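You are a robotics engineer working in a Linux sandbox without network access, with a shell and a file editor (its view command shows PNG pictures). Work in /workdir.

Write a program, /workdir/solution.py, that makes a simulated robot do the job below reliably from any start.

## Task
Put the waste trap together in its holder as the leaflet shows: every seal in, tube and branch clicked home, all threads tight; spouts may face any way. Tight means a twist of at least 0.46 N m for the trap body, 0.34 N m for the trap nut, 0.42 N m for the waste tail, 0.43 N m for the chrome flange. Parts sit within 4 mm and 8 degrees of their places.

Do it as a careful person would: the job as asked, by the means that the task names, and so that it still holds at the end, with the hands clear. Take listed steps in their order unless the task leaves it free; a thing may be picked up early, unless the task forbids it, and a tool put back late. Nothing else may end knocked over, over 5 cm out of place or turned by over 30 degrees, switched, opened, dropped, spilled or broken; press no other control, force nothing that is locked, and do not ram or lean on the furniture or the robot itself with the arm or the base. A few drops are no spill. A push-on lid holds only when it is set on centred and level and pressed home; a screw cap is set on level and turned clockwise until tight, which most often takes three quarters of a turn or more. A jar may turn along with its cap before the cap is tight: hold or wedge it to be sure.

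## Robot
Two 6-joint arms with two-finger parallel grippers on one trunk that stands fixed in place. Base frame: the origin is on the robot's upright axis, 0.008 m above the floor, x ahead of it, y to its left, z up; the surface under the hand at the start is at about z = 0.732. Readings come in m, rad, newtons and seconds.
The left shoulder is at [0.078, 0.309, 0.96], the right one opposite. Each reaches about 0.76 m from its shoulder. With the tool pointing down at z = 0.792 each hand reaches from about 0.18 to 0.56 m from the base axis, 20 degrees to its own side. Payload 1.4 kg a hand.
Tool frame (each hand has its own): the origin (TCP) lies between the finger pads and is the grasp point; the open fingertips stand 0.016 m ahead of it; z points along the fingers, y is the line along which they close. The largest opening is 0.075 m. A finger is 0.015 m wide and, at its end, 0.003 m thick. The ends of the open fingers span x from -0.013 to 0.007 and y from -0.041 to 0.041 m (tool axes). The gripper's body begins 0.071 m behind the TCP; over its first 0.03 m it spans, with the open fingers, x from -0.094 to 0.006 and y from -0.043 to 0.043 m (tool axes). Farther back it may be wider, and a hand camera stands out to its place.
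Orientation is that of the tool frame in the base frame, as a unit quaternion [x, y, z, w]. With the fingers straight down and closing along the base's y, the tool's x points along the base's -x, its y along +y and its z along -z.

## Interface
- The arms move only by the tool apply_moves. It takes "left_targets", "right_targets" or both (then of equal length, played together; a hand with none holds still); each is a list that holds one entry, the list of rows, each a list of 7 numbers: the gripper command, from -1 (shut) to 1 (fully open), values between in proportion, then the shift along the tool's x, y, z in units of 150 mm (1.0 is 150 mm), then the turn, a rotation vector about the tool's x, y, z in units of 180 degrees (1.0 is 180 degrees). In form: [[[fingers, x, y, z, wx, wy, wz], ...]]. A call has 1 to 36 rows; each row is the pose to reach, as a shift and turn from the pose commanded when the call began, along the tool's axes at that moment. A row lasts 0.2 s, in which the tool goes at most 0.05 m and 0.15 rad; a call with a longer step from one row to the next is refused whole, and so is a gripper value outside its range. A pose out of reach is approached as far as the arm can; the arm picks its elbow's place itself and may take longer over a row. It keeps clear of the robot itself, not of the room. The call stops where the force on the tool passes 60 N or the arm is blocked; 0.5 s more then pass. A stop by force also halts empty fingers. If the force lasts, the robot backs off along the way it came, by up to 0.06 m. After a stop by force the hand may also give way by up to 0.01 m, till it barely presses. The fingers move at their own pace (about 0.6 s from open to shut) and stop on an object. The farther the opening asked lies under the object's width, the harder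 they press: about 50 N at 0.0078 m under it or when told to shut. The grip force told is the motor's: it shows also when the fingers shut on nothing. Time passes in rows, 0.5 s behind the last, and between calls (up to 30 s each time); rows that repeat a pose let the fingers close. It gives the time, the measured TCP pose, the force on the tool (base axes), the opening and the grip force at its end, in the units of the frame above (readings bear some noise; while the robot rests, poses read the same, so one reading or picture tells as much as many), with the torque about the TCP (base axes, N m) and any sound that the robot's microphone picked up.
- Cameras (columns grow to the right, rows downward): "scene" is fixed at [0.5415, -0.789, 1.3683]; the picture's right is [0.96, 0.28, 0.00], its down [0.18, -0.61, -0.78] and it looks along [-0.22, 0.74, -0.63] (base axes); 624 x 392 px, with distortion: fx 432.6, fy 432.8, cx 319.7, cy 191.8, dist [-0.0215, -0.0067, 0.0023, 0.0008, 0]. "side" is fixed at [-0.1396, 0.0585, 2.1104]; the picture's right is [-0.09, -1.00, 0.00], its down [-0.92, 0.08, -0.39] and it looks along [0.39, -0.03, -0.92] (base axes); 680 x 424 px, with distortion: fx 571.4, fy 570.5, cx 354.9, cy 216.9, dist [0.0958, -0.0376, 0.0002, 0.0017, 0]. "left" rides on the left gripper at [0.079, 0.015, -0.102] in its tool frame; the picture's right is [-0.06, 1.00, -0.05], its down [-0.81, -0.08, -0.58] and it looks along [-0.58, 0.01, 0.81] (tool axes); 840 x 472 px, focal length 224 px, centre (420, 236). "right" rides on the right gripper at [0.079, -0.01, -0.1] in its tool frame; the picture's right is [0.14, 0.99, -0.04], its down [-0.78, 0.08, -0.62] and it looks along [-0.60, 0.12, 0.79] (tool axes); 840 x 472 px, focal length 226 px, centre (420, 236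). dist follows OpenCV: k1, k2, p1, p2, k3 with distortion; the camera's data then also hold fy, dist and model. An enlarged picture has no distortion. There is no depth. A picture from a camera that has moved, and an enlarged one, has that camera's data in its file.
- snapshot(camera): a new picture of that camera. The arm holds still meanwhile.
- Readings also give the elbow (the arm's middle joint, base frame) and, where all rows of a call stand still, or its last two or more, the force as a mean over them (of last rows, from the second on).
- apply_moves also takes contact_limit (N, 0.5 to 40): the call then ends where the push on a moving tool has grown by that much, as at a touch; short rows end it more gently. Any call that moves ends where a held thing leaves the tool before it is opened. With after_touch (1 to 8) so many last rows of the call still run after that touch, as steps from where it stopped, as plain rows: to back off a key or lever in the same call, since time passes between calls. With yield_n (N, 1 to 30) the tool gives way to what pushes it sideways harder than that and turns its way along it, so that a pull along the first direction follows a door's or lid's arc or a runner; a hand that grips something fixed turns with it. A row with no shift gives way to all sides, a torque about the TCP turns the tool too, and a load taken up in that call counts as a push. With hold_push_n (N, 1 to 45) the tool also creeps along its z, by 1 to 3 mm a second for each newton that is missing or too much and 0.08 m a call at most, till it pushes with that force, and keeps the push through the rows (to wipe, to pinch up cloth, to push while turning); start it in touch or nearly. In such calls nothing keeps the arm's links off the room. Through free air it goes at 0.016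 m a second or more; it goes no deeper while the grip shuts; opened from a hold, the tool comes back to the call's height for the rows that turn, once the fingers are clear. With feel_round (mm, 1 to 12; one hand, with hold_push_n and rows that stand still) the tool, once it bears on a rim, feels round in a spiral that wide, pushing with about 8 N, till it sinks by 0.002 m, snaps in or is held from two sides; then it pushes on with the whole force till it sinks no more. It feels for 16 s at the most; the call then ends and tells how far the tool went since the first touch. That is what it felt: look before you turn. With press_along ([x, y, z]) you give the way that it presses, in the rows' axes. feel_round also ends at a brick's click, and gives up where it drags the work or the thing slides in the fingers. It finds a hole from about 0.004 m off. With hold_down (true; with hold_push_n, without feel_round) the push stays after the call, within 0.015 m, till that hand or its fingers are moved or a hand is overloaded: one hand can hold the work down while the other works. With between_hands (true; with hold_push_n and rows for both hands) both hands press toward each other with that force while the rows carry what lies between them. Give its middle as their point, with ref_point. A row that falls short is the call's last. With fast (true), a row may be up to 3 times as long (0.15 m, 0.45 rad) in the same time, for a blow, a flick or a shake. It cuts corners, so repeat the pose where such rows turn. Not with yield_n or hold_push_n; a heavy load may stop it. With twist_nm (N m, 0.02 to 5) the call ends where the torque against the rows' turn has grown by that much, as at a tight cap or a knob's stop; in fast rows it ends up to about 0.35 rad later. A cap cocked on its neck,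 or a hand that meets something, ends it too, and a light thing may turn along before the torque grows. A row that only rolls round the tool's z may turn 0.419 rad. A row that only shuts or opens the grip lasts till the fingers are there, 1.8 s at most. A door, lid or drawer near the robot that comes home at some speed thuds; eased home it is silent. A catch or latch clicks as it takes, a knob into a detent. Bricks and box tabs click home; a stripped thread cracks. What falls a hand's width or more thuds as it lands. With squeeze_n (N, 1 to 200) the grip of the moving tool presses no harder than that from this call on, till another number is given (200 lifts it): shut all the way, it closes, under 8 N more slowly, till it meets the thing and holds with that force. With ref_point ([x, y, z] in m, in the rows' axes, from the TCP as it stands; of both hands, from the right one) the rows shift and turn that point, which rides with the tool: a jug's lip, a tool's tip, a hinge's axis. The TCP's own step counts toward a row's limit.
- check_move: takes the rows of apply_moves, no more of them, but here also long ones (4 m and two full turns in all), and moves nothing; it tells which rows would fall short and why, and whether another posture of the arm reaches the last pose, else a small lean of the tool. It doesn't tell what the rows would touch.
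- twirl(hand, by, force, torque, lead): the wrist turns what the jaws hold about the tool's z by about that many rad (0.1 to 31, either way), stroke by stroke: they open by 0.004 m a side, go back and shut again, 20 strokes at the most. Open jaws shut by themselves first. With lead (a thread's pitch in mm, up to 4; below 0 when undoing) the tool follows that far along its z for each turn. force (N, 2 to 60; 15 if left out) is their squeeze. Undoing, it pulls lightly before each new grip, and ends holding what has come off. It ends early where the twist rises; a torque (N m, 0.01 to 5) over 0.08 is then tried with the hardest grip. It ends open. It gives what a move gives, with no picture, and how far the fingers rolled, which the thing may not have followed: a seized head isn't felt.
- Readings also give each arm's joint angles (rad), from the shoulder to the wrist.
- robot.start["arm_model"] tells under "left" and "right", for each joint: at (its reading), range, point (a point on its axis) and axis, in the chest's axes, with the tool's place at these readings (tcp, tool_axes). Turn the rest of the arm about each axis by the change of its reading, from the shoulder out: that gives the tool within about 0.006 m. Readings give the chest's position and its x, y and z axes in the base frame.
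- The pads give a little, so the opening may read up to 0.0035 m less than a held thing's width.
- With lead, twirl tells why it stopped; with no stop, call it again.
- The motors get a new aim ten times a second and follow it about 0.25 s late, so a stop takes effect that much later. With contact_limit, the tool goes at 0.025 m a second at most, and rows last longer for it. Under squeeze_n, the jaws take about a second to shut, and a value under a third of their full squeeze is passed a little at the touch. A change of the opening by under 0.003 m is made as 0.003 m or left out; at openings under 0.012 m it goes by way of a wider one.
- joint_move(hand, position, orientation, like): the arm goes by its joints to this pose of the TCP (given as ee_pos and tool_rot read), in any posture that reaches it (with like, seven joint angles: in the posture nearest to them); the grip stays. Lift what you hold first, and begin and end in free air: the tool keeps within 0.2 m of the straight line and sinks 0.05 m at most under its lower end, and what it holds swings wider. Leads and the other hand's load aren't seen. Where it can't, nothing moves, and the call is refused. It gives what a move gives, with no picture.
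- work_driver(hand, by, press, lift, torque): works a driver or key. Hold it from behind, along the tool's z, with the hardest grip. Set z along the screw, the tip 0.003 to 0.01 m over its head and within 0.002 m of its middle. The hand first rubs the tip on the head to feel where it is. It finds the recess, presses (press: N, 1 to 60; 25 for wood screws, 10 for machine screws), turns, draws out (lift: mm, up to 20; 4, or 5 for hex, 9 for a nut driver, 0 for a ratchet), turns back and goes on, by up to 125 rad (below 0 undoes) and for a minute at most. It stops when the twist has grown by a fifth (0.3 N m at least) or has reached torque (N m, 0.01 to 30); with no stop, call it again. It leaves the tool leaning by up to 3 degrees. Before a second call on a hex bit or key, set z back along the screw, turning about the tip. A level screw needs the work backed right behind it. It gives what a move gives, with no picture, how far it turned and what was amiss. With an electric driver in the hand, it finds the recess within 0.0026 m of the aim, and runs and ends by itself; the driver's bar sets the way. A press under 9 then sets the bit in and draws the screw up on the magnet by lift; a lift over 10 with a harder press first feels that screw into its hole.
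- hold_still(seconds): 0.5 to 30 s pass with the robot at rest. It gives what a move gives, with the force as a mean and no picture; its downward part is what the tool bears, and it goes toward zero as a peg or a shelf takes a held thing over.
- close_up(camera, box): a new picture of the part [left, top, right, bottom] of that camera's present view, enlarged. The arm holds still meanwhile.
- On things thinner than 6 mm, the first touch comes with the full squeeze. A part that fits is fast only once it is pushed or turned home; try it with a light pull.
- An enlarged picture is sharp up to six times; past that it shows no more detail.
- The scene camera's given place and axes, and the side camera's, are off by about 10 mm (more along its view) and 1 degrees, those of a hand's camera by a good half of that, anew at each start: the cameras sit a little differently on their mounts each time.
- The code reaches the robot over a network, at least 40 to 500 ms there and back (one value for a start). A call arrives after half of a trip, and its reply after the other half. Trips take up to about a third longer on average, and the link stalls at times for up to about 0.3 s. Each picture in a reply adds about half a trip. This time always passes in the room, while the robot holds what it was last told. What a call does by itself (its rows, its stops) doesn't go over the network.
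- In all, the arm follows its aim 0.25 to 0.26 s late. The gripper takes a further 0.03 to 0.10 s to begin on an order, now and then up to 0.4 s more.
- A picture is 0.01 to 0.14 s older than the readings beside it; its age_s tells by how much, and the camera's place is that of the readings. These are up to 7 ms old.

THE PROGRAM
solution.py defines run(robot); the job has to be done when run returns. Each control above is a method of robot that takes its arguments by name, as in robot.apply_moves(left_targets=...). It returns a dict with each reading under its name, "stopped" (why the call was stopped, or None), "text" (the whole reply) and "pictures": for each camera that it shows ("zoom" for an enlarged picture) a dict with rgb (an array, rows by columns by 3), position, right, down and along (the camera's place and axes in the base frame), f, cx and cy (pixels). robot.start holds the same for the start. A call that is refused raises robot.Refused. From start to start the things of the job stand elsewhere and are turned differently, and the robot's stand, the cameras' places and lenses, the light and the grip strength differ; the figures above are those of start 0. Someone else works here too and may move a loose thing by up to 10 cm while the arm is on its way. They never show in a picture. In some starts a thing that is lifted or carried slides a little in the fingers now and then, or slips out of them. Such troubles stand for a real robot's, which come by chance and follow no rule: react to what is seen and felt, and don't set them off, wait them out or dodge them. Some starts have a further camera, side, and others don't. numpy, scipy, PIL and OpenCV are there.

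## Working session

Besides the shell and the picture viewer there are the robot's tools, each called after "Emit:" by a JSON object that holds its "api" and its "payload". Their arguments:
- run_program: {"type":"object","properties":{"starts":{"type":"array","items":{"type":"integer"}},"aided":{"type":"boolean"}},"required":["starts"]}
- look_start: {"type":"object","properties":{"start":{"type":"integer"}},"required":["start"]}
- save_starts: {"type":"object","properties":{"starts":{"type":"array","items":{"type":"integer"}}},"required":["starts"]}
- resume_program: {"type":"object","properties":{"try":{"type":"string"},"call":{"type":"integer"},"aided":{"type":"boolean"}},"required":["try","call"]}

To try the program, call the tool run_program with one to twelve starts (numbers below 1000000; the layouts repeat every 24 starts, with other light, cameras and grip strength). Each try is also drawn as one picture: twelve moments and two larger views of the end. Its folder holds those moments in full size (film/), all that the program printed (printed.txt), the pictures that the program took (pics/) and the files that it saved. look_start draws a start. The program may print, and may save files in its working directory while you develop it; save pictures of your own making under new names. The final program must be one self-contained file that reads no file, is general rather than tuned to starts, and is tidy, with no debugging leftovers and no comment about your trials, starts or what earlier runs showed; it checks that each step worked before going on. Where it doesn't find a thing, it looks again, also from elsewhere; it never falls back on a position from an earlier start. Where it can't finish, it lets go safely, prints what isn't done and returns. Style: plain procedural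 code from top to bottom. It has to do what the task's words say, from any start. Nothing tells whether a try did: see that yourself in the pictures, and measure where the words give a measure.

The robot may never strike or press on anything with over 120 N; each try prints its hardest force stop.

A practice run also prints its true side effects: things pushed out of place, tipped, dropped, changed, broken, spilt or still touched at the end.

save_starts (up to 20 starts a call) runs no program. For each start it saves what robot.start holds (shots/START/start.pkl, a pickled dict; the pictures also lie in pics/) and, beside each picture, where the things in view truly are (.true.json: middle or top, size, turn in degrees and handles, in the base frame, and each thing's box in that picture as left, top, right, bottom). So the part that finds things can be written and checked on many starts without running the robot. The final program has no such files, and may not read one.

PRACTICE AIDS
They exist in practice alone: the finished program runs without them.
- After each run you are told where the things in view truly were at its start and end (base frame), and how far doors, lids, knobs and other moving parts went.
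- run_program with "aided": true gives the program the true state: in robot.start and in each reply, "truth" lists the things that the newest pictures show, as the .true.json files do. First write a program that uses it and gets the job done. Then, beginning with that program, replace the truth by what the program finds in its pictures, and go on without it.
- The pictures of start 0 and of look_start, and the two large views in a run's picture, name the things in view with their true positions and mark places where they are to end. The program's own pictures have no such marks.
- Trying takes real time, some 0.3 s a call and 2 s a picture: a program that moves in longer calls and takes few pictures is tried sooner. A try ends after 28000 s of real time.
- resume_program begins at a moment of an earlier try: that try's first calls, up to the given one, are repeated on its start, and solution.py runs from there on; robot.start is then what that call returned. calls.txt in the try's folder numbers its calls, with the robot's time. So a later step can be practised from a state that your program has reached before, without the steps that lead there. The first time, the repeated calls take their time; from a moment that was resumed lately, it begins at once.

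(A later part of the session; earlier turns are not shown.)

```bash
cd /workdir; cat src/k_fit.py
```

```text
# ---------------------------------------------------------------- the growing trap

def stack():
    return [world["parts"][name] for name in world["fitted"] if name in world["parts"]]


def stack_axis():
    return world["parts"]["trap cup"]["axis"]


def rim_for(name):
    """The middle of the rim over or into which a part goes."""
    return top_of(world["parts"][SEATS[name][0]])


def seated(name, short=0.0):
    """A part as it stands when it is home, or short of that."""
    part = solid(name, rim_for(name) + (short - SEATS[name][1] * MM) * stack_axis(), stack_axis())
    return dict(part, spout=world["spouts"].get(name, part["spout"]))


def upper_stack():
    top = max(extent(part)[1] for part in stack())
    return [part for part in stack() if middle_of(part)[2] > top - 0.085]


def move_stack(seen):
    """Take the whole trap to stand as one of its parts is seen to."""
    known = world["parts"][seen["name"]]
    shift, rotation = middle_of(seen) - middle_of(known), np.cross(known["axis"], seen["axis"])
    world["parts"].update({part["name"]: moved(part, shift, rotation, middle_of(known)) for part in stack()})


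def see_stack(view, others=()):
    """Measure where the trap stands for the hand that looks, and how it leans in its holder."""
    pivot = middle_of(upper_stack()[-1])
    righted = [moved(part, 0, 0.5 * np.cross(stack_axis(), UP), pivot) for part in upper_stack()]
    found, share = measure(righted, view, others, 12 * MM, 10 * MM, 1 * DEG)
    world["tipped"] = share < (0.18 if np.linalg.norm(middle_of(found[-1]) - pivot) < 5 * MM else 0.27)
    if world["tipped"]:
        raise RuntimeError("the trap does not stand as it did")
    move_stack(found[-1])


def right_trap(name):
    """Find the trap again and, if it has tipped in its holder, take it by its top and stand it upright."""
    upper, foot = upper_stack(), world["parts"]["trap cup"]["foot"]
    tilts = [0 * UP] + [angle * DEG * way for angle in (7, 10, 13) for way in heading(np.arange(16) * np.pi / 8)]
    for hand in sorted(HANDS, key=lambda hand: hand != nearest_hand(foot)) * 2:
        if not hover_over_trap(hand, name, 0.035):
            continue
        view = look(hand, np.concatenate([box_around(part, 0.035) for part in upper]))
        guesses = [measure([moved(part, 0, np.cross(stack_axis(), UP) + tilt, foot) for part in upper], view, (), 0.025, 0.02, 4 * DEG)[0]
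                   for tilt in tilts]
        found, share = max((refine(guess, [view], tilt_spread=4 * DEG) for guess in guesses), key=lambda result: result[1])
        top = max(found, key=lambda part: top_of(part)[2])
        if share < 0.3:
            continue
        if top["axis"][2] > np.cos(4 * DEG):
            move_stack(top)
            world["tipped"] = False
            return
        axes = true_pose(hand)[1]
        grasp = top_of(top) - 8 * MM * top["axis"] - axes @ PINCH
        go(hand, [joints_for(hand, grasp + height * MM * UP, axes) for height in (45, 10, 3, 0)], speed=0.4)
        turns = turn(np.outer([0.2, 0.5, 0.8, 1, 1], np.cross(top["axis"], UP)))
        go(hand, joints_for(hand, foot + turns @ (grasp - foot), turns @ axes), [0, 0, 0, 1, 2], grip=0)
        rise(hand, 0.045, grip=FULL_GAP)
    raise RuntimeError("the trap is not upright in its holder")


def look_at_joint(hand, part):
    return look(hand, np.r_[box_around(part, 0.01), box_around(solid("trap cup", rim_for(part["name"]) - 0.055 * UP), 0.01)])


def off_rim(part):
    """How many millimetres a part's mouth is beside the trap's axis, and how many over its rim."""
    offset = (part["foot"] + MOUTHS.get(part["name"], 0) * part["axis"] - rim_for(part["name"])) / MM
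    return np.linalg.norm(np.cross(offset, stack_axis())), offset @ stack_axis()


def askew(part):
    return np.arccos(np.clip(part["axis"] @ stack_axis(), -1, 1))


def is_started(part):
    """Whether a rigid part is past its rim."""
    aside, height = off_rim(part)
    return not is_soft(part["name"]) and aside < 8 and height < -3.5 and askew(part) < 10 * DEG


def see_joint(hand):
    """Measure the held part and the trap in one picture."""
    view = look_at_joint(hand, held_part(hand))
    see_load(hand, view, upper_stack())
    see_stack(view, [held_part(hand)])


def facing_spin(hand):
    """The spin at which the tool points at the trap the way the arm does."""
    return azimuth_of(world["parts"]["trap cup"]["foot"] - shoulder(hand))


def spin_of(hand):
    closing = true_pose(hand)[1][:, 1]
    return facing_spin(hand) + (np.arctan2(-closing[0], closing[1]) - facing_spin(hand) + np.pi) % (2 * np.pi) - np.pi


def spin_range(hand, load):
    """The spins between which a hand can turn a part on its seat."""
    spins = facing_spin(hand) + np.arange(-90, 91, 5) * DEG
    q = joints_holding(hand, load, seated(load["name"], 3 * MM)["foot"], spins)
    free = (joint_room(q) > 0.16) & (q[:, 2] > 0.75) & (clearance(hand, q, FULL_GAP, None, [load["name"], *world["fitted"]]) > 6 * MM)
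    runs, count = ndimage.label(free)
    spins = spins[runs == 1 + np.bincount(runs)[1:].argmax()] if count else spins[18:19]
    return spins[0], spins[-1]


def fitting_spin(hand, load, spare=0.0):
    """Cost and spin of the best way to hold a part from over the trap down to its seat, with some reach to spare."""
    name, turns = load["name"], np.arange(-60, 61, 6) * DEG
    feet = np.linspace(seated(name)["foot"], rim_for(name) + 0.04 * UP, 3)[:, None]
    q = joints_holding(hand, load, feet, facing_spin(hand) + turns)
    stretched = joints_holding(hand, load, feet + spare * heading(facing_spin(hand)), facing_spin(hand) + turns)
    cost = np.where(joint_room(stretched) > 0, strain(hand, q, opening_for(load), None, (name, *world["fitted"])), np.inf).max(0)
    best = (np.minimum(cost, 1000) + 4 * turns ** 2).argmin()
    return cost[best] + 4 * turns[best] ** 2, facing_spin(hand) + turns[best]


def plan_fitting(part):
    """The best way to carry a part from where it stands onto the trap: cost beyond that of the best hold, hand and hold."""
    name, options, least = part["name"], [(np.inf, None, None)], 100.0
    for hand in HANDS:
        for load in ways_to_hold(name, LEANS[(LEANS >= 0) & (LEANS <= 60)]) if part["axis"][2] > 0.7 else []:
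            cost = fitting_spin(hand, load, 8 * MM)[0] + (load["lean"] / (30 * DEG) - 0.5) ** 2
            if name in (*CLICKS, "basin stopper"):
                cost += max(load["lean"] / DEG - 30, 0) / 4
            if name in TIGHT and cost < np.inf:
                cost += (50 * DEG / (np.ptp(spin_range(hand, load)) + 0.01)) ** 2
            least = min(least, cost)
            options.append((cost + best_grasp(hand, load, part)[0] if cost < np.inf else cost, hand, load))
    cost, hand, load = min(options, key=lambda option: option[0])
    return cost - least, hand, load


def over_rim(hand, spin, low, offset, height, tilt=0.0):
    """Joint angles that hold the load's mouth over the rim, tilted down to the side low and shifted that way, in mm."""
    load = world[hand]["load"]
    axis = unit(stack_axis() + np.tan(tilt) * low)
    mouth = rim_for(load["name"]) + MM * (offset * low + height * stack_axis())
    return joints_holding(hand, load, mouth - MOUTHS.get(load["name"], 0) * axis, spin, axis)


def line_up(hand, goal, sideways=1.5, upward=3.0):
    """Bring the load to a goal over the trap, looking until the picture agrees. False if it stays far off."""
    for _ in range(3):
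        settle(hand, goal(), 0.8 * sideways, 0.8 * upward)
        see_joint(hand)
        if is_at(hand, goal(), sideways, upward):
            break
    return is_at(hand, goal(), 6, 9)


# ---------------------------------------------------------------- setting a part on

def press_down(hand, depth, hardest):
    """Lower the load to a depth (mm) under the rim, twisting a little and pressing harder while it sticks.

    As long as it rides on the rim, it is also steered back toward the axis.
    """
    spin, height, push, steer = spin_of(hand), off_rim(held_part(hand))[1], 0.0, np.zeros(3)
    for step in range(20):
        if height < 1.5 - depth or push > hardest or clicked():
            break
        aim = max(height - 7, -depth - 1)
        go(hand, [over_rim(hand, spin + 3 * DEG * (-1) ** step, steer, 1, (height + aim) / 2), over_rim(hand, spin, steer, 1, aim)], push)
        height = off_rim(held_part(hand))[1]
        log('    press aim %.1f at %.1f aside %.1f push %.1f' % (aim, height, off_rim(held_part(hand))[0], push), r1(reading(hand, 'ft_force')), rel(world[hand]['load']['name']), r1(steer[:2]))
        push = max(0.0, push + 0.27 * (height - aim))
        steer = np.clip(steer + miss(hand, over_rim(hand, spin, UP, 0, height)) / MM, -7, 7) * (-2 < height < 1.5)
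    if push > 2:
        go(hand, [over_rim(hand, spin, UP, 0, height)] * 2, [push / 2, 0])


def set_on(hand):
    """Start the held part on its rim: tilted, with one edge first, then drawn home and righted.

    A seal that still hangs on the rim is first pressed over it with the level part.
    """
    name = world[hand]["load"]["name"]
    spin = fitting_spin(hand, world[hand]["load"])[1]
    side, skirt = -1 if name in GOES_INSIDE else 1, MOUTHS.get(name, 0) / MM
    on_seal = is_soft(world["fitted"][-1]) and name not in GOES_INSIDE

    def at(offset, height, tilt=1.0):
        return over_rim(hand, spin, -heading(spin), side * offset, height, tilt * min(3.7 / BORES[name], 13 * DEG))

    travel(hand, at(0, 30, 0) if on_seal else at(3.5, 28 + skirt), rest=1)
    see_joint(hand)
    if skirt:
        go(hand, [at(3.5, height + skirt) for height in (18, 13, 11, 10)], speed=0.5)
        line_up(hand, lambda: at(3.5, 10 + skirt), 2.5, 5)
    for attempt in range(4 if on_seal else 6):
        if on_seal and attempt < (3 if name in RINGS else 1):
            go(hand, [at(0, height, 0) for height in (18, 13, 11, 10)], speed=0.5)
            if not line_up(hand, lambda: at(0, 10, 0), 1.2):
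                continue
            settle(hand, at(0, 4 - min(attempt, 1), 0), 1.0, 2.5, 3)
        else:
            go(hand, [at(3.5, height) for height in (16, 11, 9, 8)], speed=0.5)
            if not line_up(hand, lambda: at(3.5, 8)):
                continue
            settle(hand, at(3.5, -0.5), 1.5, 1.3)
            pull = 3 + attempt / 2
            go(hand, [at(1.5, -1.5), at(-1, -2), at(-pull, -2.5), at(-pull, -2.5)])
            go(hand, [at(-pull, -4 - step / 2, 1 - step / 7) for step in range(8)] + [at(-1, -8, 0), at(0, -9, 0)])
        press_down(hand, 6, 8 if on_seal else 3)
        see_load(hand, look_at_joint(hand, held_part(hand)), upper_stack())
        log('#%d started?' % DBG['n'], attempt, r1(off_rim(held_part(hand))), 'askew %.0f' % (askew(held_part(hand)) / DEG), rel(name), rel(world['fitted'][-1]))
        if is_started(held_part(hand)):
            return
        go(hand, [at(0, 4, 0), at(0, 16, 0)], speed=0.5)
    if on_seal:
        world["missing"].add(world["fitted"][-1])
    rise(hand, 0.02 + skirt * MM)
    raise RuntimeError(f"the {name} would not start on the {SEATS[name][0]}")


def hook_seal(hand):
    """Hook a seal that is held by its wall over the far side of the rim, and draw it against the neck.

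    The fingers stay above the rim; when they open, the seal drops round the neck.
    """
    load = world[hand]["load"]
    name, spin = load["name"], fitting_spin(hand, load)[1]
    low = load["side"] * heading(spin + np.pi / 2)
    near, far = max(tips_under(load) / MM, 1) + 2.5, -min(4, SEATS[name][1] - 0.5)

    def at(offset, height):
        return over_rim(hand, spin, low, offset, height + (near + far) / 2, (near - far) / (2 * BORES[name]))

    travel(hand, at(2.5, 26), rest=1)
    see_joint(hand)
    for _ in range(4):
        go(hand, [at(2.5, height) for height in (15, 11, 9, 8)], speed=0.5)
        line_up(hand, lambda: at(2.5, 7), 1.3, 2.5)
        line_up(hand, lambda: at(2.5, 0), 1.5, 1.3)
        go(hand, [at(offset, 0) for offset in (1, -0.5, -2, -2)])
        see_joint(hand)
        if is_at(hand, at(-0.5, -0.5), 1.9, 2.7):
            break
        go(hand, [at(1, 0), at(1, 4)])


def overhang(seal):
    """How far a seal's inner edge is in from its place where it is still over the rim, and in which direction from the axis."""
    name, (first, second), angles = seal["name"], across_axes(seal["axis"]), np.arange(36)[:, None] * 10 * DEG
    edge = seal["foot"] - rim_for(name) + BORES[name] * MM * (np.cos(angles) * first + np.sin(angles) * second)
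    inward = np.where(edge[:, 2] > -1 * MM, BORES[name] * MM - np.hypot(edge[:, 0], edge[:, 1]), -1)
    return inward.max(), unit(edge[inward.argmax()] * [1, 1, 0])


def nudge_seal(hand, seal):
    """Draw the side of a seal that hangs on the rim off it, from inside, with shut fingers."""
    rim, way, (position, axes) = rim_for(seal["name"]), overhang(seal)[1], true_pose(hand)
    outline = finger_edges(hand, true_joints(hand), 0)[0] - position
    tips = outline[outline[:, 2] < outline[:, 2].min() + max(extent(seal)[1] - rim[2] - 2 * MM, 3 * MM)]
    inside = np.r_[(middle_of(seal) + 0.018 * seal["axis"] - (tips.max(0) + tips.min(0)) / 2)[:2], rim[2] + 1.8 * MM - tips[:, 2].min()]
    stroke = ((BORES[seal["name"]] + 1) * MM - ((inside + tips - rim) @ way).max()) * way

    def at(share, height):
        return joints_for(hand, inside + share * stroke + height * MM * UP, axes)

    go(hand, [at(0, height) for height in (25, 12, 7, 5, 4)], grip=0, speed=0.5)
    for share in (0, 0.5, 1):
        settle(hand, at(share, 0), 1.0, 1.2)
    go(hand, [at(0.5, 1), at(0, 3), at(0, 25)], speed=0.4)
    go(hand, [joints_for(hand, position, axes)], gap=FULL_GAP, rest=2)


def locate_on_trap(name, view):
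    """The likeliest pose of a part between its rim and its seat, and a score for it."""
    guesses = [seated(name, short) for short in np.arange(0, SEATS[name][1] + 4, 6) * MM]
    if name in RINGS:
        for tilt, aside, depth in ((15 * DEG, 0.1, 5), (35 * DEG, 0.3, 7), (83 * DEG, 0.85, 17)):
            hanging = seated(name, (SEATS[name][1] - depth) * MM)
            guesses += [moved(hanging, aside * radius_of(name) * low, tilt * np.cross(UP, low))
                        for low in heading(np.arange(12) * 30 * DEG)]
        return locate_ring(guesses, view, upper_stack())
    found = [measure([guess], view, upper_stack(), 5 * MM, 3 * MM, 3 * DEG) for guess in guesses]
    return max(((part, share * colour_share(part, view, upper_stack())) for (part,), share in found), key=lambda result: result[1])


def see_on_trap(hand, name):
    """Look for a part on the trap; false if it is not there."""
    view = look_at_joint(hand, seated(name, SEATS[name][1] * MM))
    world["missing"].add(name)
    world["parts"][name] = seated(name)
    see_stack(view, [] if name in RINGS else [seated(name)])
    part, score = locate_on_trap(name, view)
    log('#%d on trap' % DBG['n'], name, r1(off_rim(part)), round(askew(part) / DEG), round(float(score), 2), 'oh %.1f' % (overhang(part)[0] / MM), rel(name))
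    if score > 0.25:
        world["missing"].discard(name)
        world["parts"][name] = part
    return score > 0.25


def sits_well(part):
    """Whether a part is in its place; a ring or the collar need only be on its neck, for the next part takes it along."""
    name, (aside, height) = part["name"], off_rim(part)
    if is_soft(name):
        return aside < 5 and height < 3 and askew(part) < 25 * DEG and overhang(part)[0] < (2.2 + 0.4 * part.get("nudges", 0)) * MM
    if name in (*RINGS, "overflow collar"):
        return aside < 5 and height < -5
    if name == "basin stopper" and world["popped"]:
        return False
    return aside < 4 and abs((part["foot"] - seated(name)["foot"]) @ stack_axis()) < 2 * MM and askew(part) < 7 * DEG


def is_on_trap(hand, name):
    """Look for a part on the trap, and centre it there if it is a seal."""
    for nudges in range(5):
        if not see_on_trap(hand, name):
            return False
        part = world["parts"][name] = dict(world["parts"][name], nudges=nudges)
        if not is_soft(name) or sits_well(part) or askew(part) > 55 * DEG or nudges == 4:
            return True
        nudge_seal(hand, part)


# ---------------------------------------------------------------- clicks and threads

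def press_home(hand, push):
    """Press once on the held part, with a push that rises and falls without a pause."""
    q = over_rim(hand, spin_of(hand), UP, 0, off_rim(held_part(hand))[1])
    pushes = np.r_[np.linspace(0, push - 3, int(push / 5))[1:], push - 1.5, push, push * np.array([0.75, 0.5, 0.3, 0.12, 0])]
    stopped = go(hand, [q] * len(pushes), pushes)
    log('#%d pressed' % DBG['n'], push, r1(off_rim(held_part(hand))), r1(reading(hand, 'ft_force')), rel(world[hand]['load']['name']))
    if stopped:
        renew_command(hand)


def press_to_click(hand):
    """Press on the held part, harder each time, until there is a click; false if none comes."""
    world["heard"] = ""
    for push in (20, 34, 46, 54, 60):
        press_home(hand, push)
        if clicked():
            break
    return clicked()


def mend_click(hand):
    """If a click joint was heard to come apart, press it home again by way of the held part, provided that this bears on it."""
    if world["popped"] and world[hand]["load"]["name"] in ("hose branch", "waste tail", "chrome flange", "basin stopper"):
        world["popped"] = False
        press_to_click(hand)


def click_home(hand):
    """Click the held part home. A dip tube that does not click is upside down, and is taken out again."""
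    name, spin, height = world[hand]["load"]["name"], spin_of(hand), off_rim(held_part(hand))[1]
    if press_to_click(hand):
        return
    if name == "dip tube":
        go(hand, [over_rim(hand, spin, UP, 0, out) for out in np.linspace(height, 25, 12)])
        put_down(hand)
        world["parts"][name] = turned_over(world["parts"][name])
    raise RuntimeError(f"the {name} did not click")


def twist_on(hand, centre):
    """The torque with which the hand twists something clockwise about an upright axis."""
    return float((reading(hand, "ft_torque") + np.cross(true_pose(hand)[0] - centre, reading(hand, "ft_force")))[2])


def screw_home(hand):
    """Turn the held part clockwise, stroke by stroke, until it is tight. Returns how far it was turned."""
    name = world[hand]["load"]["name"]
    hold = as_held(name, world[hand]["load"]["lean"])
    first, last = spin_range(hand, hold)
    wanted, turned = TIGHT[name] + 0.35, 0.0

    def arc(end, step):
        spins = np.linspace(spin_of(hand), end, 2 + int(abs(end - spin_of(hand)) / (step * DEG)))[1:]
        return joints_holding(hand, world[hand]["load"], seated(name, THREAD_LENGTH * max(1 - turned / THREAD_TURN, 0))["foot"], spins)

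    def regrip(end):
        spout, world[hand]["load"] = held_part(hand)["spout"], hold
        path = arc(end, 7)
        go(hand, path, grip=opening_for(hold))
        settle(hand, path[-1], 2.5, 2.5, 6)
        world[hand]["load"] = dict(hold, spout=spout @ true_pose(hand)[1])

    while turned < 2.5 * THREAD_TURN:
        start, path = spin_of(hand), arc(first, 7 if turned + spin_of(hand) - first < 0.75 * THREAD_TURN else 4.5)
        push = 4 if turned < 1.2 * THREAD_TURN else 9
        stopped = go(hand, [*path, path[-1]], [push] * len(path) + [0], grip=0, twist_nm=0.3)
        turned += max(start - spin_of(hand), 20 * DEG)
        log('  stroke %d..%d turned %d twist %.2f' % (start / DEG, spin_of(hand) / DEG, turned / DEG, twist_on(hand, rim_for(name))), r1(reading(hand, 'ft_force')), r1(reading(hand, 'finger_gap'), 1e3), 'STOP' if stopped else '', rel(name), yaws())
        stiff = stopped or twist_on(hand, rim_for(name)) > 0.4
        mend_click(hand)
        if stiff:
            regrip(min(last, (first + last) / 2 + 20 * DEG))
            command(hand, [], grip=0)
            start, twist = spin_of(hand), 0.0
            for _ in range(12):
                go(hand, arc(spin_of(hand) - 3.5 * DEG, 2), 4, twist)
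                twist = max(twist_on(hand, rim_for(name)), 0)
                log('    proof %.1f %.2f' % (spin_of(hand) / DEG, twist), r1(reading(hand, 'ft_force')), rel(name), yaws())
                if twist > wanted or spin_of(hand) < first:
                    break
            go(hand, [*arc(spin_of(hand), 2)] * 2, [2, 0], [twist / 2, 0])
            turned += max(start - spin_of(hand), 0)
            if twist > wanted:
                return turned
        regrip(last)
    command(hand, [], grip=0)
    world["popped"] |= "hose branch" in world["fitted"]  # a branch that is not clicked home turns along
    raise RuntimeError(f"the {name} does not get tight")


# ---------------------------------------------------------------- the job

def attach(hand, attempt):
    """Fit the held part to the trap, let go of it and check that it sits in its place."""
    name, world["heard"] = world[hand]["load"]["name"], ""
    if is_soft(name):
        hook_seal(hand)
    else:
        if not is_started(held_part(hand)):
            set_on(hand)
        short = THREAD_LENGTH if name in TIGHT else max(tips_under(world[hand]["load"]) + 1.5 * MM, 0)
        press_down(hand, SEATS[name][1] - (MOUTHS.get(name, 0) + short) / MM, 10)
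        world["parts"].update({below: seated(below) for below in world["fitted"][1:]})
    if name in CLICKS and not clicked():
        click_home(hand)
    if name == "basin stopper":
        press_home(hand, min(44 + 8 * attempt, 60))
    if name not in TIGHT:
        mend_click(hand)
    felt_home = name in CLICKS or (name in TIGHT and screw_home(hand) > 0.8 * THREAD_TURN)
    world["spouts"][name] = held_part(hand)["spout"]
    let_go(hand, seated(name))
    if not felt_home and not (is_on_trap(hand, name) and sits_well(world["parts"][name])):
        raise RuntimeError(f"the {name} does not sit in its place")


def free_hands():
    """Let go safely of whatever is held."""
    for hand in (hand for hand in HANDS if world[hand]["load"]):
        if is_started(held_part(hand)):
            let_go(hand, held_part(hand))
        else:
            put_down(hand)


def fit(name):
    """Find, fetch and attach a part, trying again after a mishap."""
    patience = world["reply"]["time_s"] + 600
    world.update(missed=[], refuted=[])
    for attempt in range(8):
        if world["fitted"][-1] in world["missing"]:
            fit(world["fitted"].pop())
        try:
            free_hands()
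            if world["tipped"]:
                right_trap(name)
            lost = name in world["missing"] or name not in world["parts"]
            if lost:
                search(name)
            if name == "dip tube" and (lost or attempt == 0):
                orient_tube()
            if name in (*TIGHT, *CLICKS) or not sits_well(world["parts"][name]):
                attach(fetch(name), attempt)
            if not is_soft(name):
                world["parts"][name] = seated(name)
            world["fitted"].append(name)
            return
        except (RuntimeError, world["robot"].Refused) as trouble:
            print(f"Mishap: {trouble}.")
        if world["reply"]["time_s"] > patience:
            break
    raise RuntimeError(f"the {name} could not be fitted")
```

```bash
cd /workdir; cat dev/head.txt src/a_kin.py src/b_arm.py src/d_shape.py
```

```text
"""Put the waste trap together in its holder.

Both hand cameras first survey the board; the same pictures calibrate the arms. Then each part, in the leaflet's order,
is measured from near by, picked up, lined up with the trap by sight, and hooked, clicked or screwed home.
"""
import re

import cv2
import numpy as np
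from scipy import ndimage
from scipy.optimize import linear_sum_assignment
from scipy.spatial.transform import Rotation

MM = 0.001
DEG = np.pi / 180
UP = np.array([0.0, 0.0, 1.0])
HANDS = ("left", "right")
SIDE = {"left": 1, "right": -1}
FULL_GAP = 0.075
PINCH = np.array([0.0, 0.0, 0.008])  # the spot between the pads through which a held part's axis runs

# Arm: swing, shoulder, elbow, wrist pitch, wrist yaw, roll (the same signs for both arms).
UPPER_ARM, FOREARM, ELBOW_KINK = 0.264, 0.2522, 0.2402
WRIST_LINK, HAND_LINK, HAND_OFFSET = 0.074, 0.1664, 0.044
JOINT_LOW = np.array([-2.0, -1.536, 0.45, -1.536, -1.536, -2.059])
JOINT_HIGH = np.array([2.0, 2.059, 3.054, 1.536, 1.536, 2.059])

# What the program knows: the robot, its last reply, the hands, the board and the parts.
world = {}


# ---------------------------------------------------------------- geometry

def unit(v):
    return v / np.maximum(np.linalg.norm(v, axis=-1, keepdims=True), 1e-12)


def turn(vector):
    return Rotation.from_rotvec(vector).as_matrix()


def turn_vector(matrix):
    return Rotation.from_matrix(matrix).as_rotvec()


def heading(angle):
    return np.stack([np.cos(angle), np.sin(angle), 0.0 * angle], -1)


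def azimuth_of(vector):
    return np.arctan2(vector[..., 1], vector[..., 0])


def tool_axes(azimuth, lean):
    """Tool axes with a level closing line; the fingers lean from straight down toward the azimuth."""
    azimuth, lean = np.broadcast_arrays(np.asarray(azimuth, float), np.asarray(lean, float))
    ahead, cos, sin = heading(azimuth), np.cos(lean)[..., None], np.sin(lean)[..., None]
    return np.stack([-cos * ahead - sin * UP, heading(azimuth + np.pi / 2), sin * ahead - cos * UP], -1)


def shoulder(hand):
    return np.array([0.06, 0.3 * SIDE[hand], 0.96])


def arm_at(hand, q):
    """Tool position, tool axes, and the shoulder, elbow, wrist and hand joints' places."""
    swing, lift, bend, pitch, yaw, roll = np.moveaxis(np.asarray(q, float), -1, 0)
    out, across = heading(swing), heading(swing + np.pi / 2)

    def direction(angle):
        return np.sin(angle)[..., None] * out + np.cos(angle)[..., None] * UP

    root = shoulder(hand) + 0.02 * out
    elbow = root + UPPER_ARM * direction(lift)
    wrist = elbow + FOREARM * direction(lift + bend - ELBOW_KINK)
    link, level_x = direction(lift + bend + pitch), direction(lift + bend + pitch + np.pi / 2)
    knuckle = wrist + WRIST_LINK * link
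    z = np.cos(yaw)[..., None] * link + np.sin(yaw)[..., None] * across
    x = np.cos(roll)[..., None] * level_x + np.sin(roll)[..., None] * np.cross(z, level_x)
    axes = np.stack([x, np.cross(z, x), z], -1)
    return knuckle + HAND_LINK * z + HAND_OFFSET * x, axes, np.stack([root, elbow, wrist, knuckle], -2)


def joints_for(hand, position, axes):
    x, z = axes[..., 0], axes[..., 2]
    knuckle = position - HAND_LINK * z - HAND_OFFSET * x - shoulder(hand)
    swing = azimuth_of(knuckle)
    out, across = heading(swing), heading(swing + np.pi / 2)
    yaw = np.arcsin(np.clip((z * across).sum(-1), -1, 1))
    link = np.arctan2((z * out).sum(-1), z[..., 2])
    link = np.where(link < -np.pi / 4, link + 2 * np.pi, link)
    far = (knuckle * out).sum(-1) - 0.02 - WRIST_LINK * np.sin(link)
    high = knuckle[..., 2] - WRIST_LINK * np.cos(link)
    bend = np.arccos(np.clip((far ** 2 + high ** 2 - UPPER_ARM ** 2 - FOREARM ** 2) / (2 * UPPER_ARM * FOREARM), -1, 1))
    lift = np.arctan2(far, high) - np.arctan2(FOREARM * np.sin(bend), UPPER_ARM + FOREARM * np.cos(bend))
    level_x = np.cos(link)[..., None] * out - np.sin(link)[..., None] * UP
    roll = np.arctan2((x * np.cross(z, level_x)).sum(-1), (x * level_x).sum(-1))
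    return np.stack([swing, lift, bend + ELBOW_KINK, link - lift - bend - ELBOW_KINK, yaw, roll], -1)


def joint_room(q):
    """How far, in rad, the joint that is nearest to an end of its range is from it."""
    return np.minimum(q - JOINT_LOW, JOINT_HIGH - q).min(-1)


# ---------------------------------------------------------------- readings and motion

JOINT_STIFFNESS = np.array([80.0, 80.0, 80.0, 10.0, 10.0, 10.0])  # N m per rad by which the command leads a joint
JOINT_LAG = np.array([0.22, 0.78, 0.66, 0.44, 0.4, 0.42]) * DEG  # how far friction holds a joint back
JOINT_DROOP = np.array([0, 0.18, 0.2, 0, 0, 0]) * DEG
JOINT_PLAY = np.array([0.17, 0, 0, 0, 0, 0]) * DEG  # how far a link that gravity does not load trails its motor
JOINT_SAG = (0.5, 1.9, 2.1)  # degrees per metre of lever, for shoulder, elbow and wrist
FINE_JOINTS = [1, 3, 4]  # the joints that take small steps well
WIND_UP = 0.05  # the gears give by this share of the command's lead


def call(control, **arguments):
    reply = getattr(world["robot"], control)(**arguments)
    if "time_s" in reply:
        world["reply"] = reply
    sounds = "".join(line for line in reply["text"].splitlines() if line.startswith("heard"))
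    world.update(heard=world["heard"] + sounds, popped=world["popped"] or "pop" in sounds)
    return reply


def clicked():
    return "snap" in world["heard"] or "click" in world["heard"]


def reading(hand, name):
    return np.array(world["reply"][f"{hand}_{name}"], float)


def read_joints(hand):
    return joints_for(hand, reading(hand, "ee_pos"), Rotation.from_quat(reading(hand, "tool_rot")).as_matrix())


def trailing(hand):
    """How far the links are behind their motors."""
    return world[hand]["play"] + WIND_UP * (world[hand]["aim"] - read_joints(hand))


def joint_errors(hand, q, fit):
    """What the true joint angles have beyond the motors' readings: zero offsets and sag."""
    _, axes, (root, elbow, wrist, knuckle) = arm_at(hand, q)
    out, weight = heading(q[0]), knuckle + 0.06 * axes[:, 2]
    levers = np.array([0.0, (0.6 * elbow + 0.6 * wrist + weight - 2.2 * root) @ out,
                       (0.5 * wrist + weight - 1.5 * elbow) @ out, (weight - wrist) @ out, 0.0, 0.0])
    return DEG * (fit[:6] + levers * np.array([0.0, *fit[12:15], 0.0, 0.0]))


def true_joints(hand):
    q = read_joints(hand) - trailing(hand)
    return q + joint_errors(hand, q, world[hand]["fit"])


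def true_pose(hand):
    return arm_at(hand, true_joints(hand))[:2]


def motor_joints(hand, q):
    fit = world[hand]["fit"]
    return q - joint_errors(hand, q - joint_errors(hand, q, fit), fit)


def command(hand, waypoints, gap=None, grip=None, speed=1.0, rest=0, retries=2, **options):
    """Lead the commanded joints through the waypoints, and return why the motion was stopped, if it was.

    The fingers go to the opening grip before the arm moves, or to the opening gap on the way.
    A row that falls short ends its call; the rest of the way is then tried anew.
    """
    state = world[hand]
    state["gap"] = next(opening for opening in (grip, gap, state["gap"]) if opening is not None)
    line = [state["aim"]] * (1 if grip is None else 2)
    for q in waypoints:
        q = np.clip(q + max(JOINT_LOW[2] - q[2], 0) * np.array([0, -0.5, 1, -0.5, 0, 0]), JOINT_LOW, JOINT_HIGH)
        positions, axes, _ = arm_at(hand, np.linspace(line[-1], q, 9))
        shift = np.linalg.norm(np.diff(positions, axis=0), axis=1).max()
        swing = np.linalg.norm(turn_vector(axes[1:] @ axes[:-1].transpose(0, 2, 1)), axis=1).max()
        steps = max(1, int(np.ceil(8 * max(shift / 0.045, swing / 0.14) / speed)))
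        line += list(np.linspace(line[-1], q, steps + 1)[1:])
    line = line[1:] + [line[-1]] * rest
    for first in range(0, len(line), 36):
        chunk = np.array(line[first:first + 36])
        origin, frame, _ = arm_at(hand, state["aim"])
        positions, axes, _ = arm_at(hand, chunk)
        rows = np.c_[np.full(len(chunk), 2 * state["gap"] / FULL_GAP - 1), (positions - origin) @ frame / 0.15,
                     turn_vector(frame.T @ axes) / np.pi]
        reply = call("apply_moves", **{f"{hand}_targets": [rows.tolist()]}, **options)
        for aim in chunk:
            lead = state["lead"] + aim - state["aim"]
            state.update(aim=aim, lead=np.clip(lead, -JOINT_LAG, JOINT_LAG))
            state["play"] = np.clip(state["play"] + lead - state["lead"], -JOINT_PLAY, JOINT_PLAY)
        for each in HANDS if reply["stopped"] else ():
            world[each].update(aim=read_joints(each), lead=0.0, stopped=True)
        check_hold(hand)
        if reply["stopped"] or "leant on" in reply["text"]:
            return reply["stopped"] or "the arm leant on something"
        short = re.search(r"out of reach.*?row (\d+)", reply["text"])
        if short:
            renew_command(hand)
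            left = line[first + int(short[1]):len(line) - rest]
            if not left:
                break
            return command(hand, left, rest=rest, retries=retries - 1, **options) if retries else "out of reach"
    return None


def renew_command(hand):
    """After a stop the commanded pose is only roughly known. In free air, set it to the pose that is read."""
    world[hand].update(aim=read_joints(hand), lead=0.0, stopped=False)
    try:
        call("joint_move", hand=hand, position=reading(hand, "ee_pos").tolist(), orientation=reading(hand, "tool_rot").tolist(),
             like=reading(hand, "joint angles").tolist())
    except world["robot"].Refused:
        world[hand]["stopped"] = True


def work_point(hand, q):
    """Where the held part's foot is, or else the spot between the fingertips."""
    position, axes, _ = arm_at(hand, q)
    return position + axes @ (world[hand]["load"]["foot"] if world[hand]["load"] else PINCH)


def jacobian(hand, q):
    """How the work point moves with each joint."""
    return (work_point(hand, q + 1e-5 * np.eye(6)) - work_point(hand, q)).T / 1e-5


def fine_step(hand, q, shift, joints=FINE_JOINTS):
    """The turns of some joints that shift the work point; two joints see to the level part of the shift only."""
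    step = np.zeros(6)
    step[joints] = np.linalg.lstsq(jacobian(hand, q)[:len(joints), joints], shift[:len(joints)], rcond=0.1)[0]
    return step


def without_jerks(hand, waypoints):
    """Swing and elbow jerk when they are asked for a small step: leave such steps to shoulder and wrist."""
    path, now = np.array(waypoints), true_joints(hand)
    for joint in np.eye(6)[[0, 2]]:
        spared = (path - now) * joint
        other = path - spared + [fine_step(hand, q, jacobian(hand, q) @ step) for q, step in zip(path, spared)]
        askew = np.linalg.norm(arm_at(hand, other)[1][..., 2] - arm_at(hand, path)[1][..., 2], axis=1).max()
        if askew < 1.5 * DEG and np.abs(work_point(hand, other) - work_point(hand, path)).max() < 0.5 * MM:
            path = other
    return path


def effort(hand, q, push, twist):
    """The lead with which the joints press down with a push (N) and turn clockwise with a twist (N m).

    The push is aimed a little outward, because the arm draws back as the work gives.
    """
    upright = turn_vector(arm_at(hand, q + 1e-5 * np.eye(6))[1] @ arm_at(hand, q)[1].T)[:, 2] / 1e-5
    force = 0.05 * max(push - 10, 0) * heading(q[0]) - push * UP
    return (force @ jacobian(hand, q) - twist * upright) / JOINT_STIFFNESS


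def droop(hand, q):
    """How far the joints come to rest beyond their command, under their own weight and that of what the hand carries."""
    return JOINT_DROOP + effort(hand, q, (world[hand]["load"] or {}).get("weight", 0), 0)


def go(hand, waypoints, push=0.0, twist=0.0, **options):
    """Move through true joint angles, leading each joint by what its friction holds back."""
    path, last = [], read_joints(hand) - trailing(hand)
    way = np.clip((world[hand]["aim"] - last + droop(hand, last)) / (JOINT_LAG + JOINT_PLAY), -1, 1)
    for q, force, torque, _ in zip(without_jerks(hand, waypoints), *np.broadcast_arrays(push, twist, range(len(waypoints)))):
        motors = motor_joints(hand, q)
        way, last = np.clip(way + (motors - last) / (0.12 * DEG), -1, 1), motors
        path.append(motors + (JOINT_LAG + JOINT_PLAY) * way - droop(hand, q) + effort(hand, q, force, torque))
    return command(hand, path, **options)


def miss(hand, q):
    """The way from the work point to where the true joint angles q would have it."""
    return work_point(hand, q) - work_point(hand, true_joints(hand))


def is_at(hand, q, sideways, upward):
    way = miss(hand, q)
    return np.hypot(*way[:2]) < sideways * MM and abs(way[2]) < upward * MM


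def settle(hand, q, sideways=1.2, upward=1.6, tries=4):
    """Correct the command until the work point is within so many millimetres of where the joint angles q have it."""
    if not is_at(hand, q, 7, 9):
        go(hand, [q], speed=0.3)
    for _ in range(tries):
        if is_at(hand, q, sideways, upward):
            break
        joints = FINE_JOINTS[1:] if is_at(hand, q, np.inf, upward) else FINE_JOINTS
        step = np.clip(fine_step(hand, true_joints(hand), miss(hand, q), joints), -1.5 * DEG, 1.5 * DEG)
        lead = world[hand]["aim"] - read_joints(hand) + droop(hand, q)
        slack = np.clip(JOINT_LAG - lead * np.sign(step), 0, None) * np.sign(step)
        start = world[hand]["aim"] + slack * np.clip(np.abs(step) / (0.12 * DEG), 0, 1)
        if command(hand, [start + share * step for share in (0.4, 0.9)]):
            break


def rise(hand, height, **options):
    position, axes = true_pose(hand)
    for _ in range(3):
        start = true_pose(hand)[0]
        if not go(hand, [joints_for(hand, start + share * (position + height * UP - start), axes)
                         for share in (0.15, 0.5, 0.85, 1)], **options):
            break


def wake(robot):
    world.clear()
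    world.update(robot=robot, reply=robot.start, heard="", popped=False, tipped=False, fitted=["trap cup"], missing=set(),
                 missed=[], refuted=[], spouts={})
    world["washer on bar"] = True
    for hand in HANDS:
        model, picture = robot.start["arm_model"][hand], robot.start["pictures"][hand]
        axes = Rotation.from_matrix(np.transpose(model["tool_axes"])).as_matrix()
        position = np.add(model["tcp"], robot.start["chest position"])
        world[hand] = dict(aim=read_joints(hand), lead=0.0, play=0.0, gap=FULL_GAP, load=None, stopped=False,
                           fit=np.r_[np.zeros(12), JOINT_SAG], lens=picture,
                           mount=(axes.T @ (picture["position"] - position), axes.T @ told_axes(picture)))


# ---------------------------------------------------------------- cameras

def told_axes(picture):
    return Rotation.from_matrix(np.transpose([picture["right"], picture["down"], picture["along"]])).as_matrix()


def camera_on(hand, q, fit):
    """Place and axes of a hand's camera at true joint angles."""
    position, axes, _ = arm_at(hand, q)
    place, frame = world[hand]["mount"]
    axes = axes @ turn(fit[9:12] * DEG)
    return position + axes @ (place + fit[6:9] * MM), axes @ frame


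def locate_camera(view, fit=None):
    hand, q = view["hand"], view["motors"]
    fit = world[hand]["fit"] if fit is None else fit
    view["q"] = q + joint_errors(hand, q, fit)
    view["place"], view["axes"] = camera_on(hand, view["q"], fit)
    return view


def project(view, points):
    """Array coordinates (column, row) of points in a view."""
    seen = (points - view["place"]) @ view["axes"]
    return view["f"] * seen[..., :2] / np.maximum(seen[..., 2:], 1e-6) + view["centre"]


def look(hand, around=None):
    """A picture of the hand's camera, enlarged on the points given."""
    if around is None:
        picture = call("snapshot", camera=hand)["pictures"][hand]
    else:
        lens = world[hand]["lens"]
        size = np.array(lens["rgb"].shape[1::-1])
        wide = locate_camera(dict(hand=hand, motors=read_joints(hand), f=lens["f"], centre=size / 2))
        pixels = np.clip(project(wide, np.reshape(around, (-1, 3))), 0, size)
        half = size / 2 * np.clip((np.ptp(pixels, axis=0) / size).max(), 1 / 6, 0.95)
        middle = np.clip((pixels.min(0) + pixels.max(0)) / 2, half, size - half)
        box = [int(round(v)) for v in (*(middle - half), *(middle + half))]
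        picture = call("close_up", camera=hand, box=box)["pictures"]["zoom"]
    place, frame = world[hand]["mount"]
    axes = told_axes(picture) @ frame.T
    return locate_camera(dict(hand=hand, rgb=picture["rgb"], f=picture["f"], gap=float(reading(hand, "finger_gap")),
                              centre=np.array([picture["cx"], picture["cy"]]) - 0.5,
                              motors=joints_for(hand, picture["position"] - axes @ place, axes) - trailing(hand)))


# ---------------------------------------------------------------- the parts

def ring(inner, outer, height):
    return [(inner, 0), (outer, 0), (outer, height), (inner, height)]


# Half sections of the parts, (radius, height) in mm.
SECTIONS = {
    "trap cup": [(0, 18), (29.5, 18), (29.5, 36.2), (25.1, 36.2), (25.1, 51), (24.05, 52), (21.5, 52), (21.5, 19), (0, 19)],
    "black cup seal": ring(26.2, 29.5, 4),
    "trap body": [(26.2, 0), (29.5, 0), (29.5, 14), (27.5, 14), (27.5, 45), (22.5, 50), (20.55, 50), (20.55, 64), (19.45, 65),
                  (17.45, 65), (16.4, 64), (16.4, 30)],
    "dip tube": [(13.05, 0), (15, 0), (16, 1), (16, 69), (15, 70), (13.05, 70)],
    "red pipe seal": ring(17, 20, 5),
    "yellow slip ring": ring(17, 20, 4),
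    "trap nut": [(21.7, 0), (25.5, 0), (25.5, 22), (23.5, 24), (16.55, 24), (16.55, 20.8), (21.7, 20.8)],
    "hose branch": [(16.6, 0), (20.5, 0), (20.5, 37), (25.5, 37), (25.5, 40), (20.6, 40), (20.6, 54.8), (19.45, 56), (14.4, 56),
                    (14.4, 20)],
    "blue washer": ring(21.65, 25.5, 4),
    "waste tail": [(21.7, 0), (25.5, 0), (25.5, 18), (19.5, 18), (19.5, 41), (18.5, 42), (17.45, 42), (16.4, 41), (16.4, 14),
                   (21.7, 14)],
    "overflow collar": ring(20.3, 25.5, 20),
    "orange sink seal": ring(20.55, 27, 6),
    "chrome flange": [(12.85, 0), (15.8, 0), (15.8, 20), (29, 20), (29, 26.5), (27.4, 28), (16, 28), (12.85, 24.9)],
    "basin stopper": [(0, 0), (11.4, 0), (11.4, 9.8), (19, 9.8), (19, 12.8), (16.5, 14.9), (7.5, 14.9), (7.5, 25.9),
                      (5.9, 27.5), (0, 27.5)],
}

# Spouts: height of the centre line, radius, reach from the part's axis.
SPOUTS = {"trap body": (30 * MM, 14 * MM, 52 * MM), "hose branch": (20 * MM, 10 * MM, 48 * MM),
          "overflow collar": (10 * MM, 7.5 * MM, 45 * MM)}
# The tilts, in degrees, at which parts come to rest when they topple, where that is not flat on their sides.
TOPPLED = {"chrome flange": (56, 90), "basin stopper": (52, 131), "waste tail": (90, 104), "hose branch": (82,)}
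WEIGHTS = {"chrome flange": 1.1}  # in N, where a part is heavy enough to draw the arm down
# The thin rings are laid out on wooden bars.
RINGS = ("black cup seal", "red pipe seal", "yellow slip ring", "blue washer", "orange sink seal")
BAR_HEIGHT = 8 * MM
# Tints (see tint) and their spreads; the parts not listed are white.
WHITE = (0, -0.03, 5.3), (0.15, 0.18, 0.55)
GREY = (0, 0, 4.9), (0.15, 0.18, 0.42)
TINTS = {"black cup seal": ((-0.1, -0.16, 3.7), (0.36, 0.3, 0.55)), "basin stopper": ((-0.02, -0.06, 3.7), (0.36, 0.3, 0.55)),
         "dip tube": GREY, "overflow collar": GREY,
         "chrome flange": ((0, -0.05, 5.1), (0.22, 0.28, 0.9)), "red pipe seal": ((1.0, -0.3, 4.3), (0.33, 0.6, 0.6)),
         "orange sink seal": ((0.5, -0.9, 5.05), (0.17, 0.7, 0.5)), "yellow slip ring": ((0.06, -0.8, 5.35), (0.13, 0.45, 0.5)),
         "blue washer": ((-0.65, 0.5, 4.8), (0.4, 0.25, 0.6)), "paper": ((0, -0.05, 5.45), (0.15, 0.18, 0.35)),
         "board": ((-0.7, -0.4, 4.6), (0.25, 0.3, 0.7))}
BOARD_HALF, BOARD_STEP, BOARD_COLOUR = np.array([0.1725, 0.38]), 10 * MM, np.array([70, 120, 85])
# In the leaflet's order: the part over or into whose rim each one goes, and how far under that rim its foot ends, in mm.
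SEATS = {"black cup seal": ("trap cup", 16), "trap body": ("trap cup", 12.5), "dip tube": ("trap body", 26.5),
         "red pipe seal": ("dip tube", 43.5), "yellow slip ring": ("dip tube", 38.5), "trap nut": ("dip tube", 54),
         "hose branch": ("dip tube", 16), "blue washer": ("hose branch", 15.5), "waste tail": ("hose branch", 12),
         "overflow collar": ("waste tail", 23.7), "orange sink seal": ("waste tail", 3.7), "chrome flange": ("waste tail", 17.5),
         "basin stopper": ("chrome flange", 10)}
# The radius, in mm, at which each part meets that rim.
BORES = {"black cup seal": 26.2, "trap body": 26.2, "dip tube": 16, "red pipe seal": 17, "yellow slip ring": 17, "trap nut": 16.5,
         "hose branch": 16.6, "blue washer": 21.6, "waste tail": 21.6, "overflow collar": 20.3, "orange sink seal": 20.6,
         "chrome flange": 15.8, "basin stopper": 11.4}
GOES_INSIDE = ("dip tube", "chrome flange", "basin stopper")
CLICKS = ("dip tube", "hose branch")
TIGHT = {"trap body": 0.46, "trap nut": 0.34, "waste tail": 0.42, "chrome flange": 0.43}
THREAD_LENGTH, THREAD_TURN = 6.5 * MM, 910 * DEG
MOUTHS = {"trap nut": 20.8 * MM}  # height of the edge that meets the rim, where this is not the foot
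```

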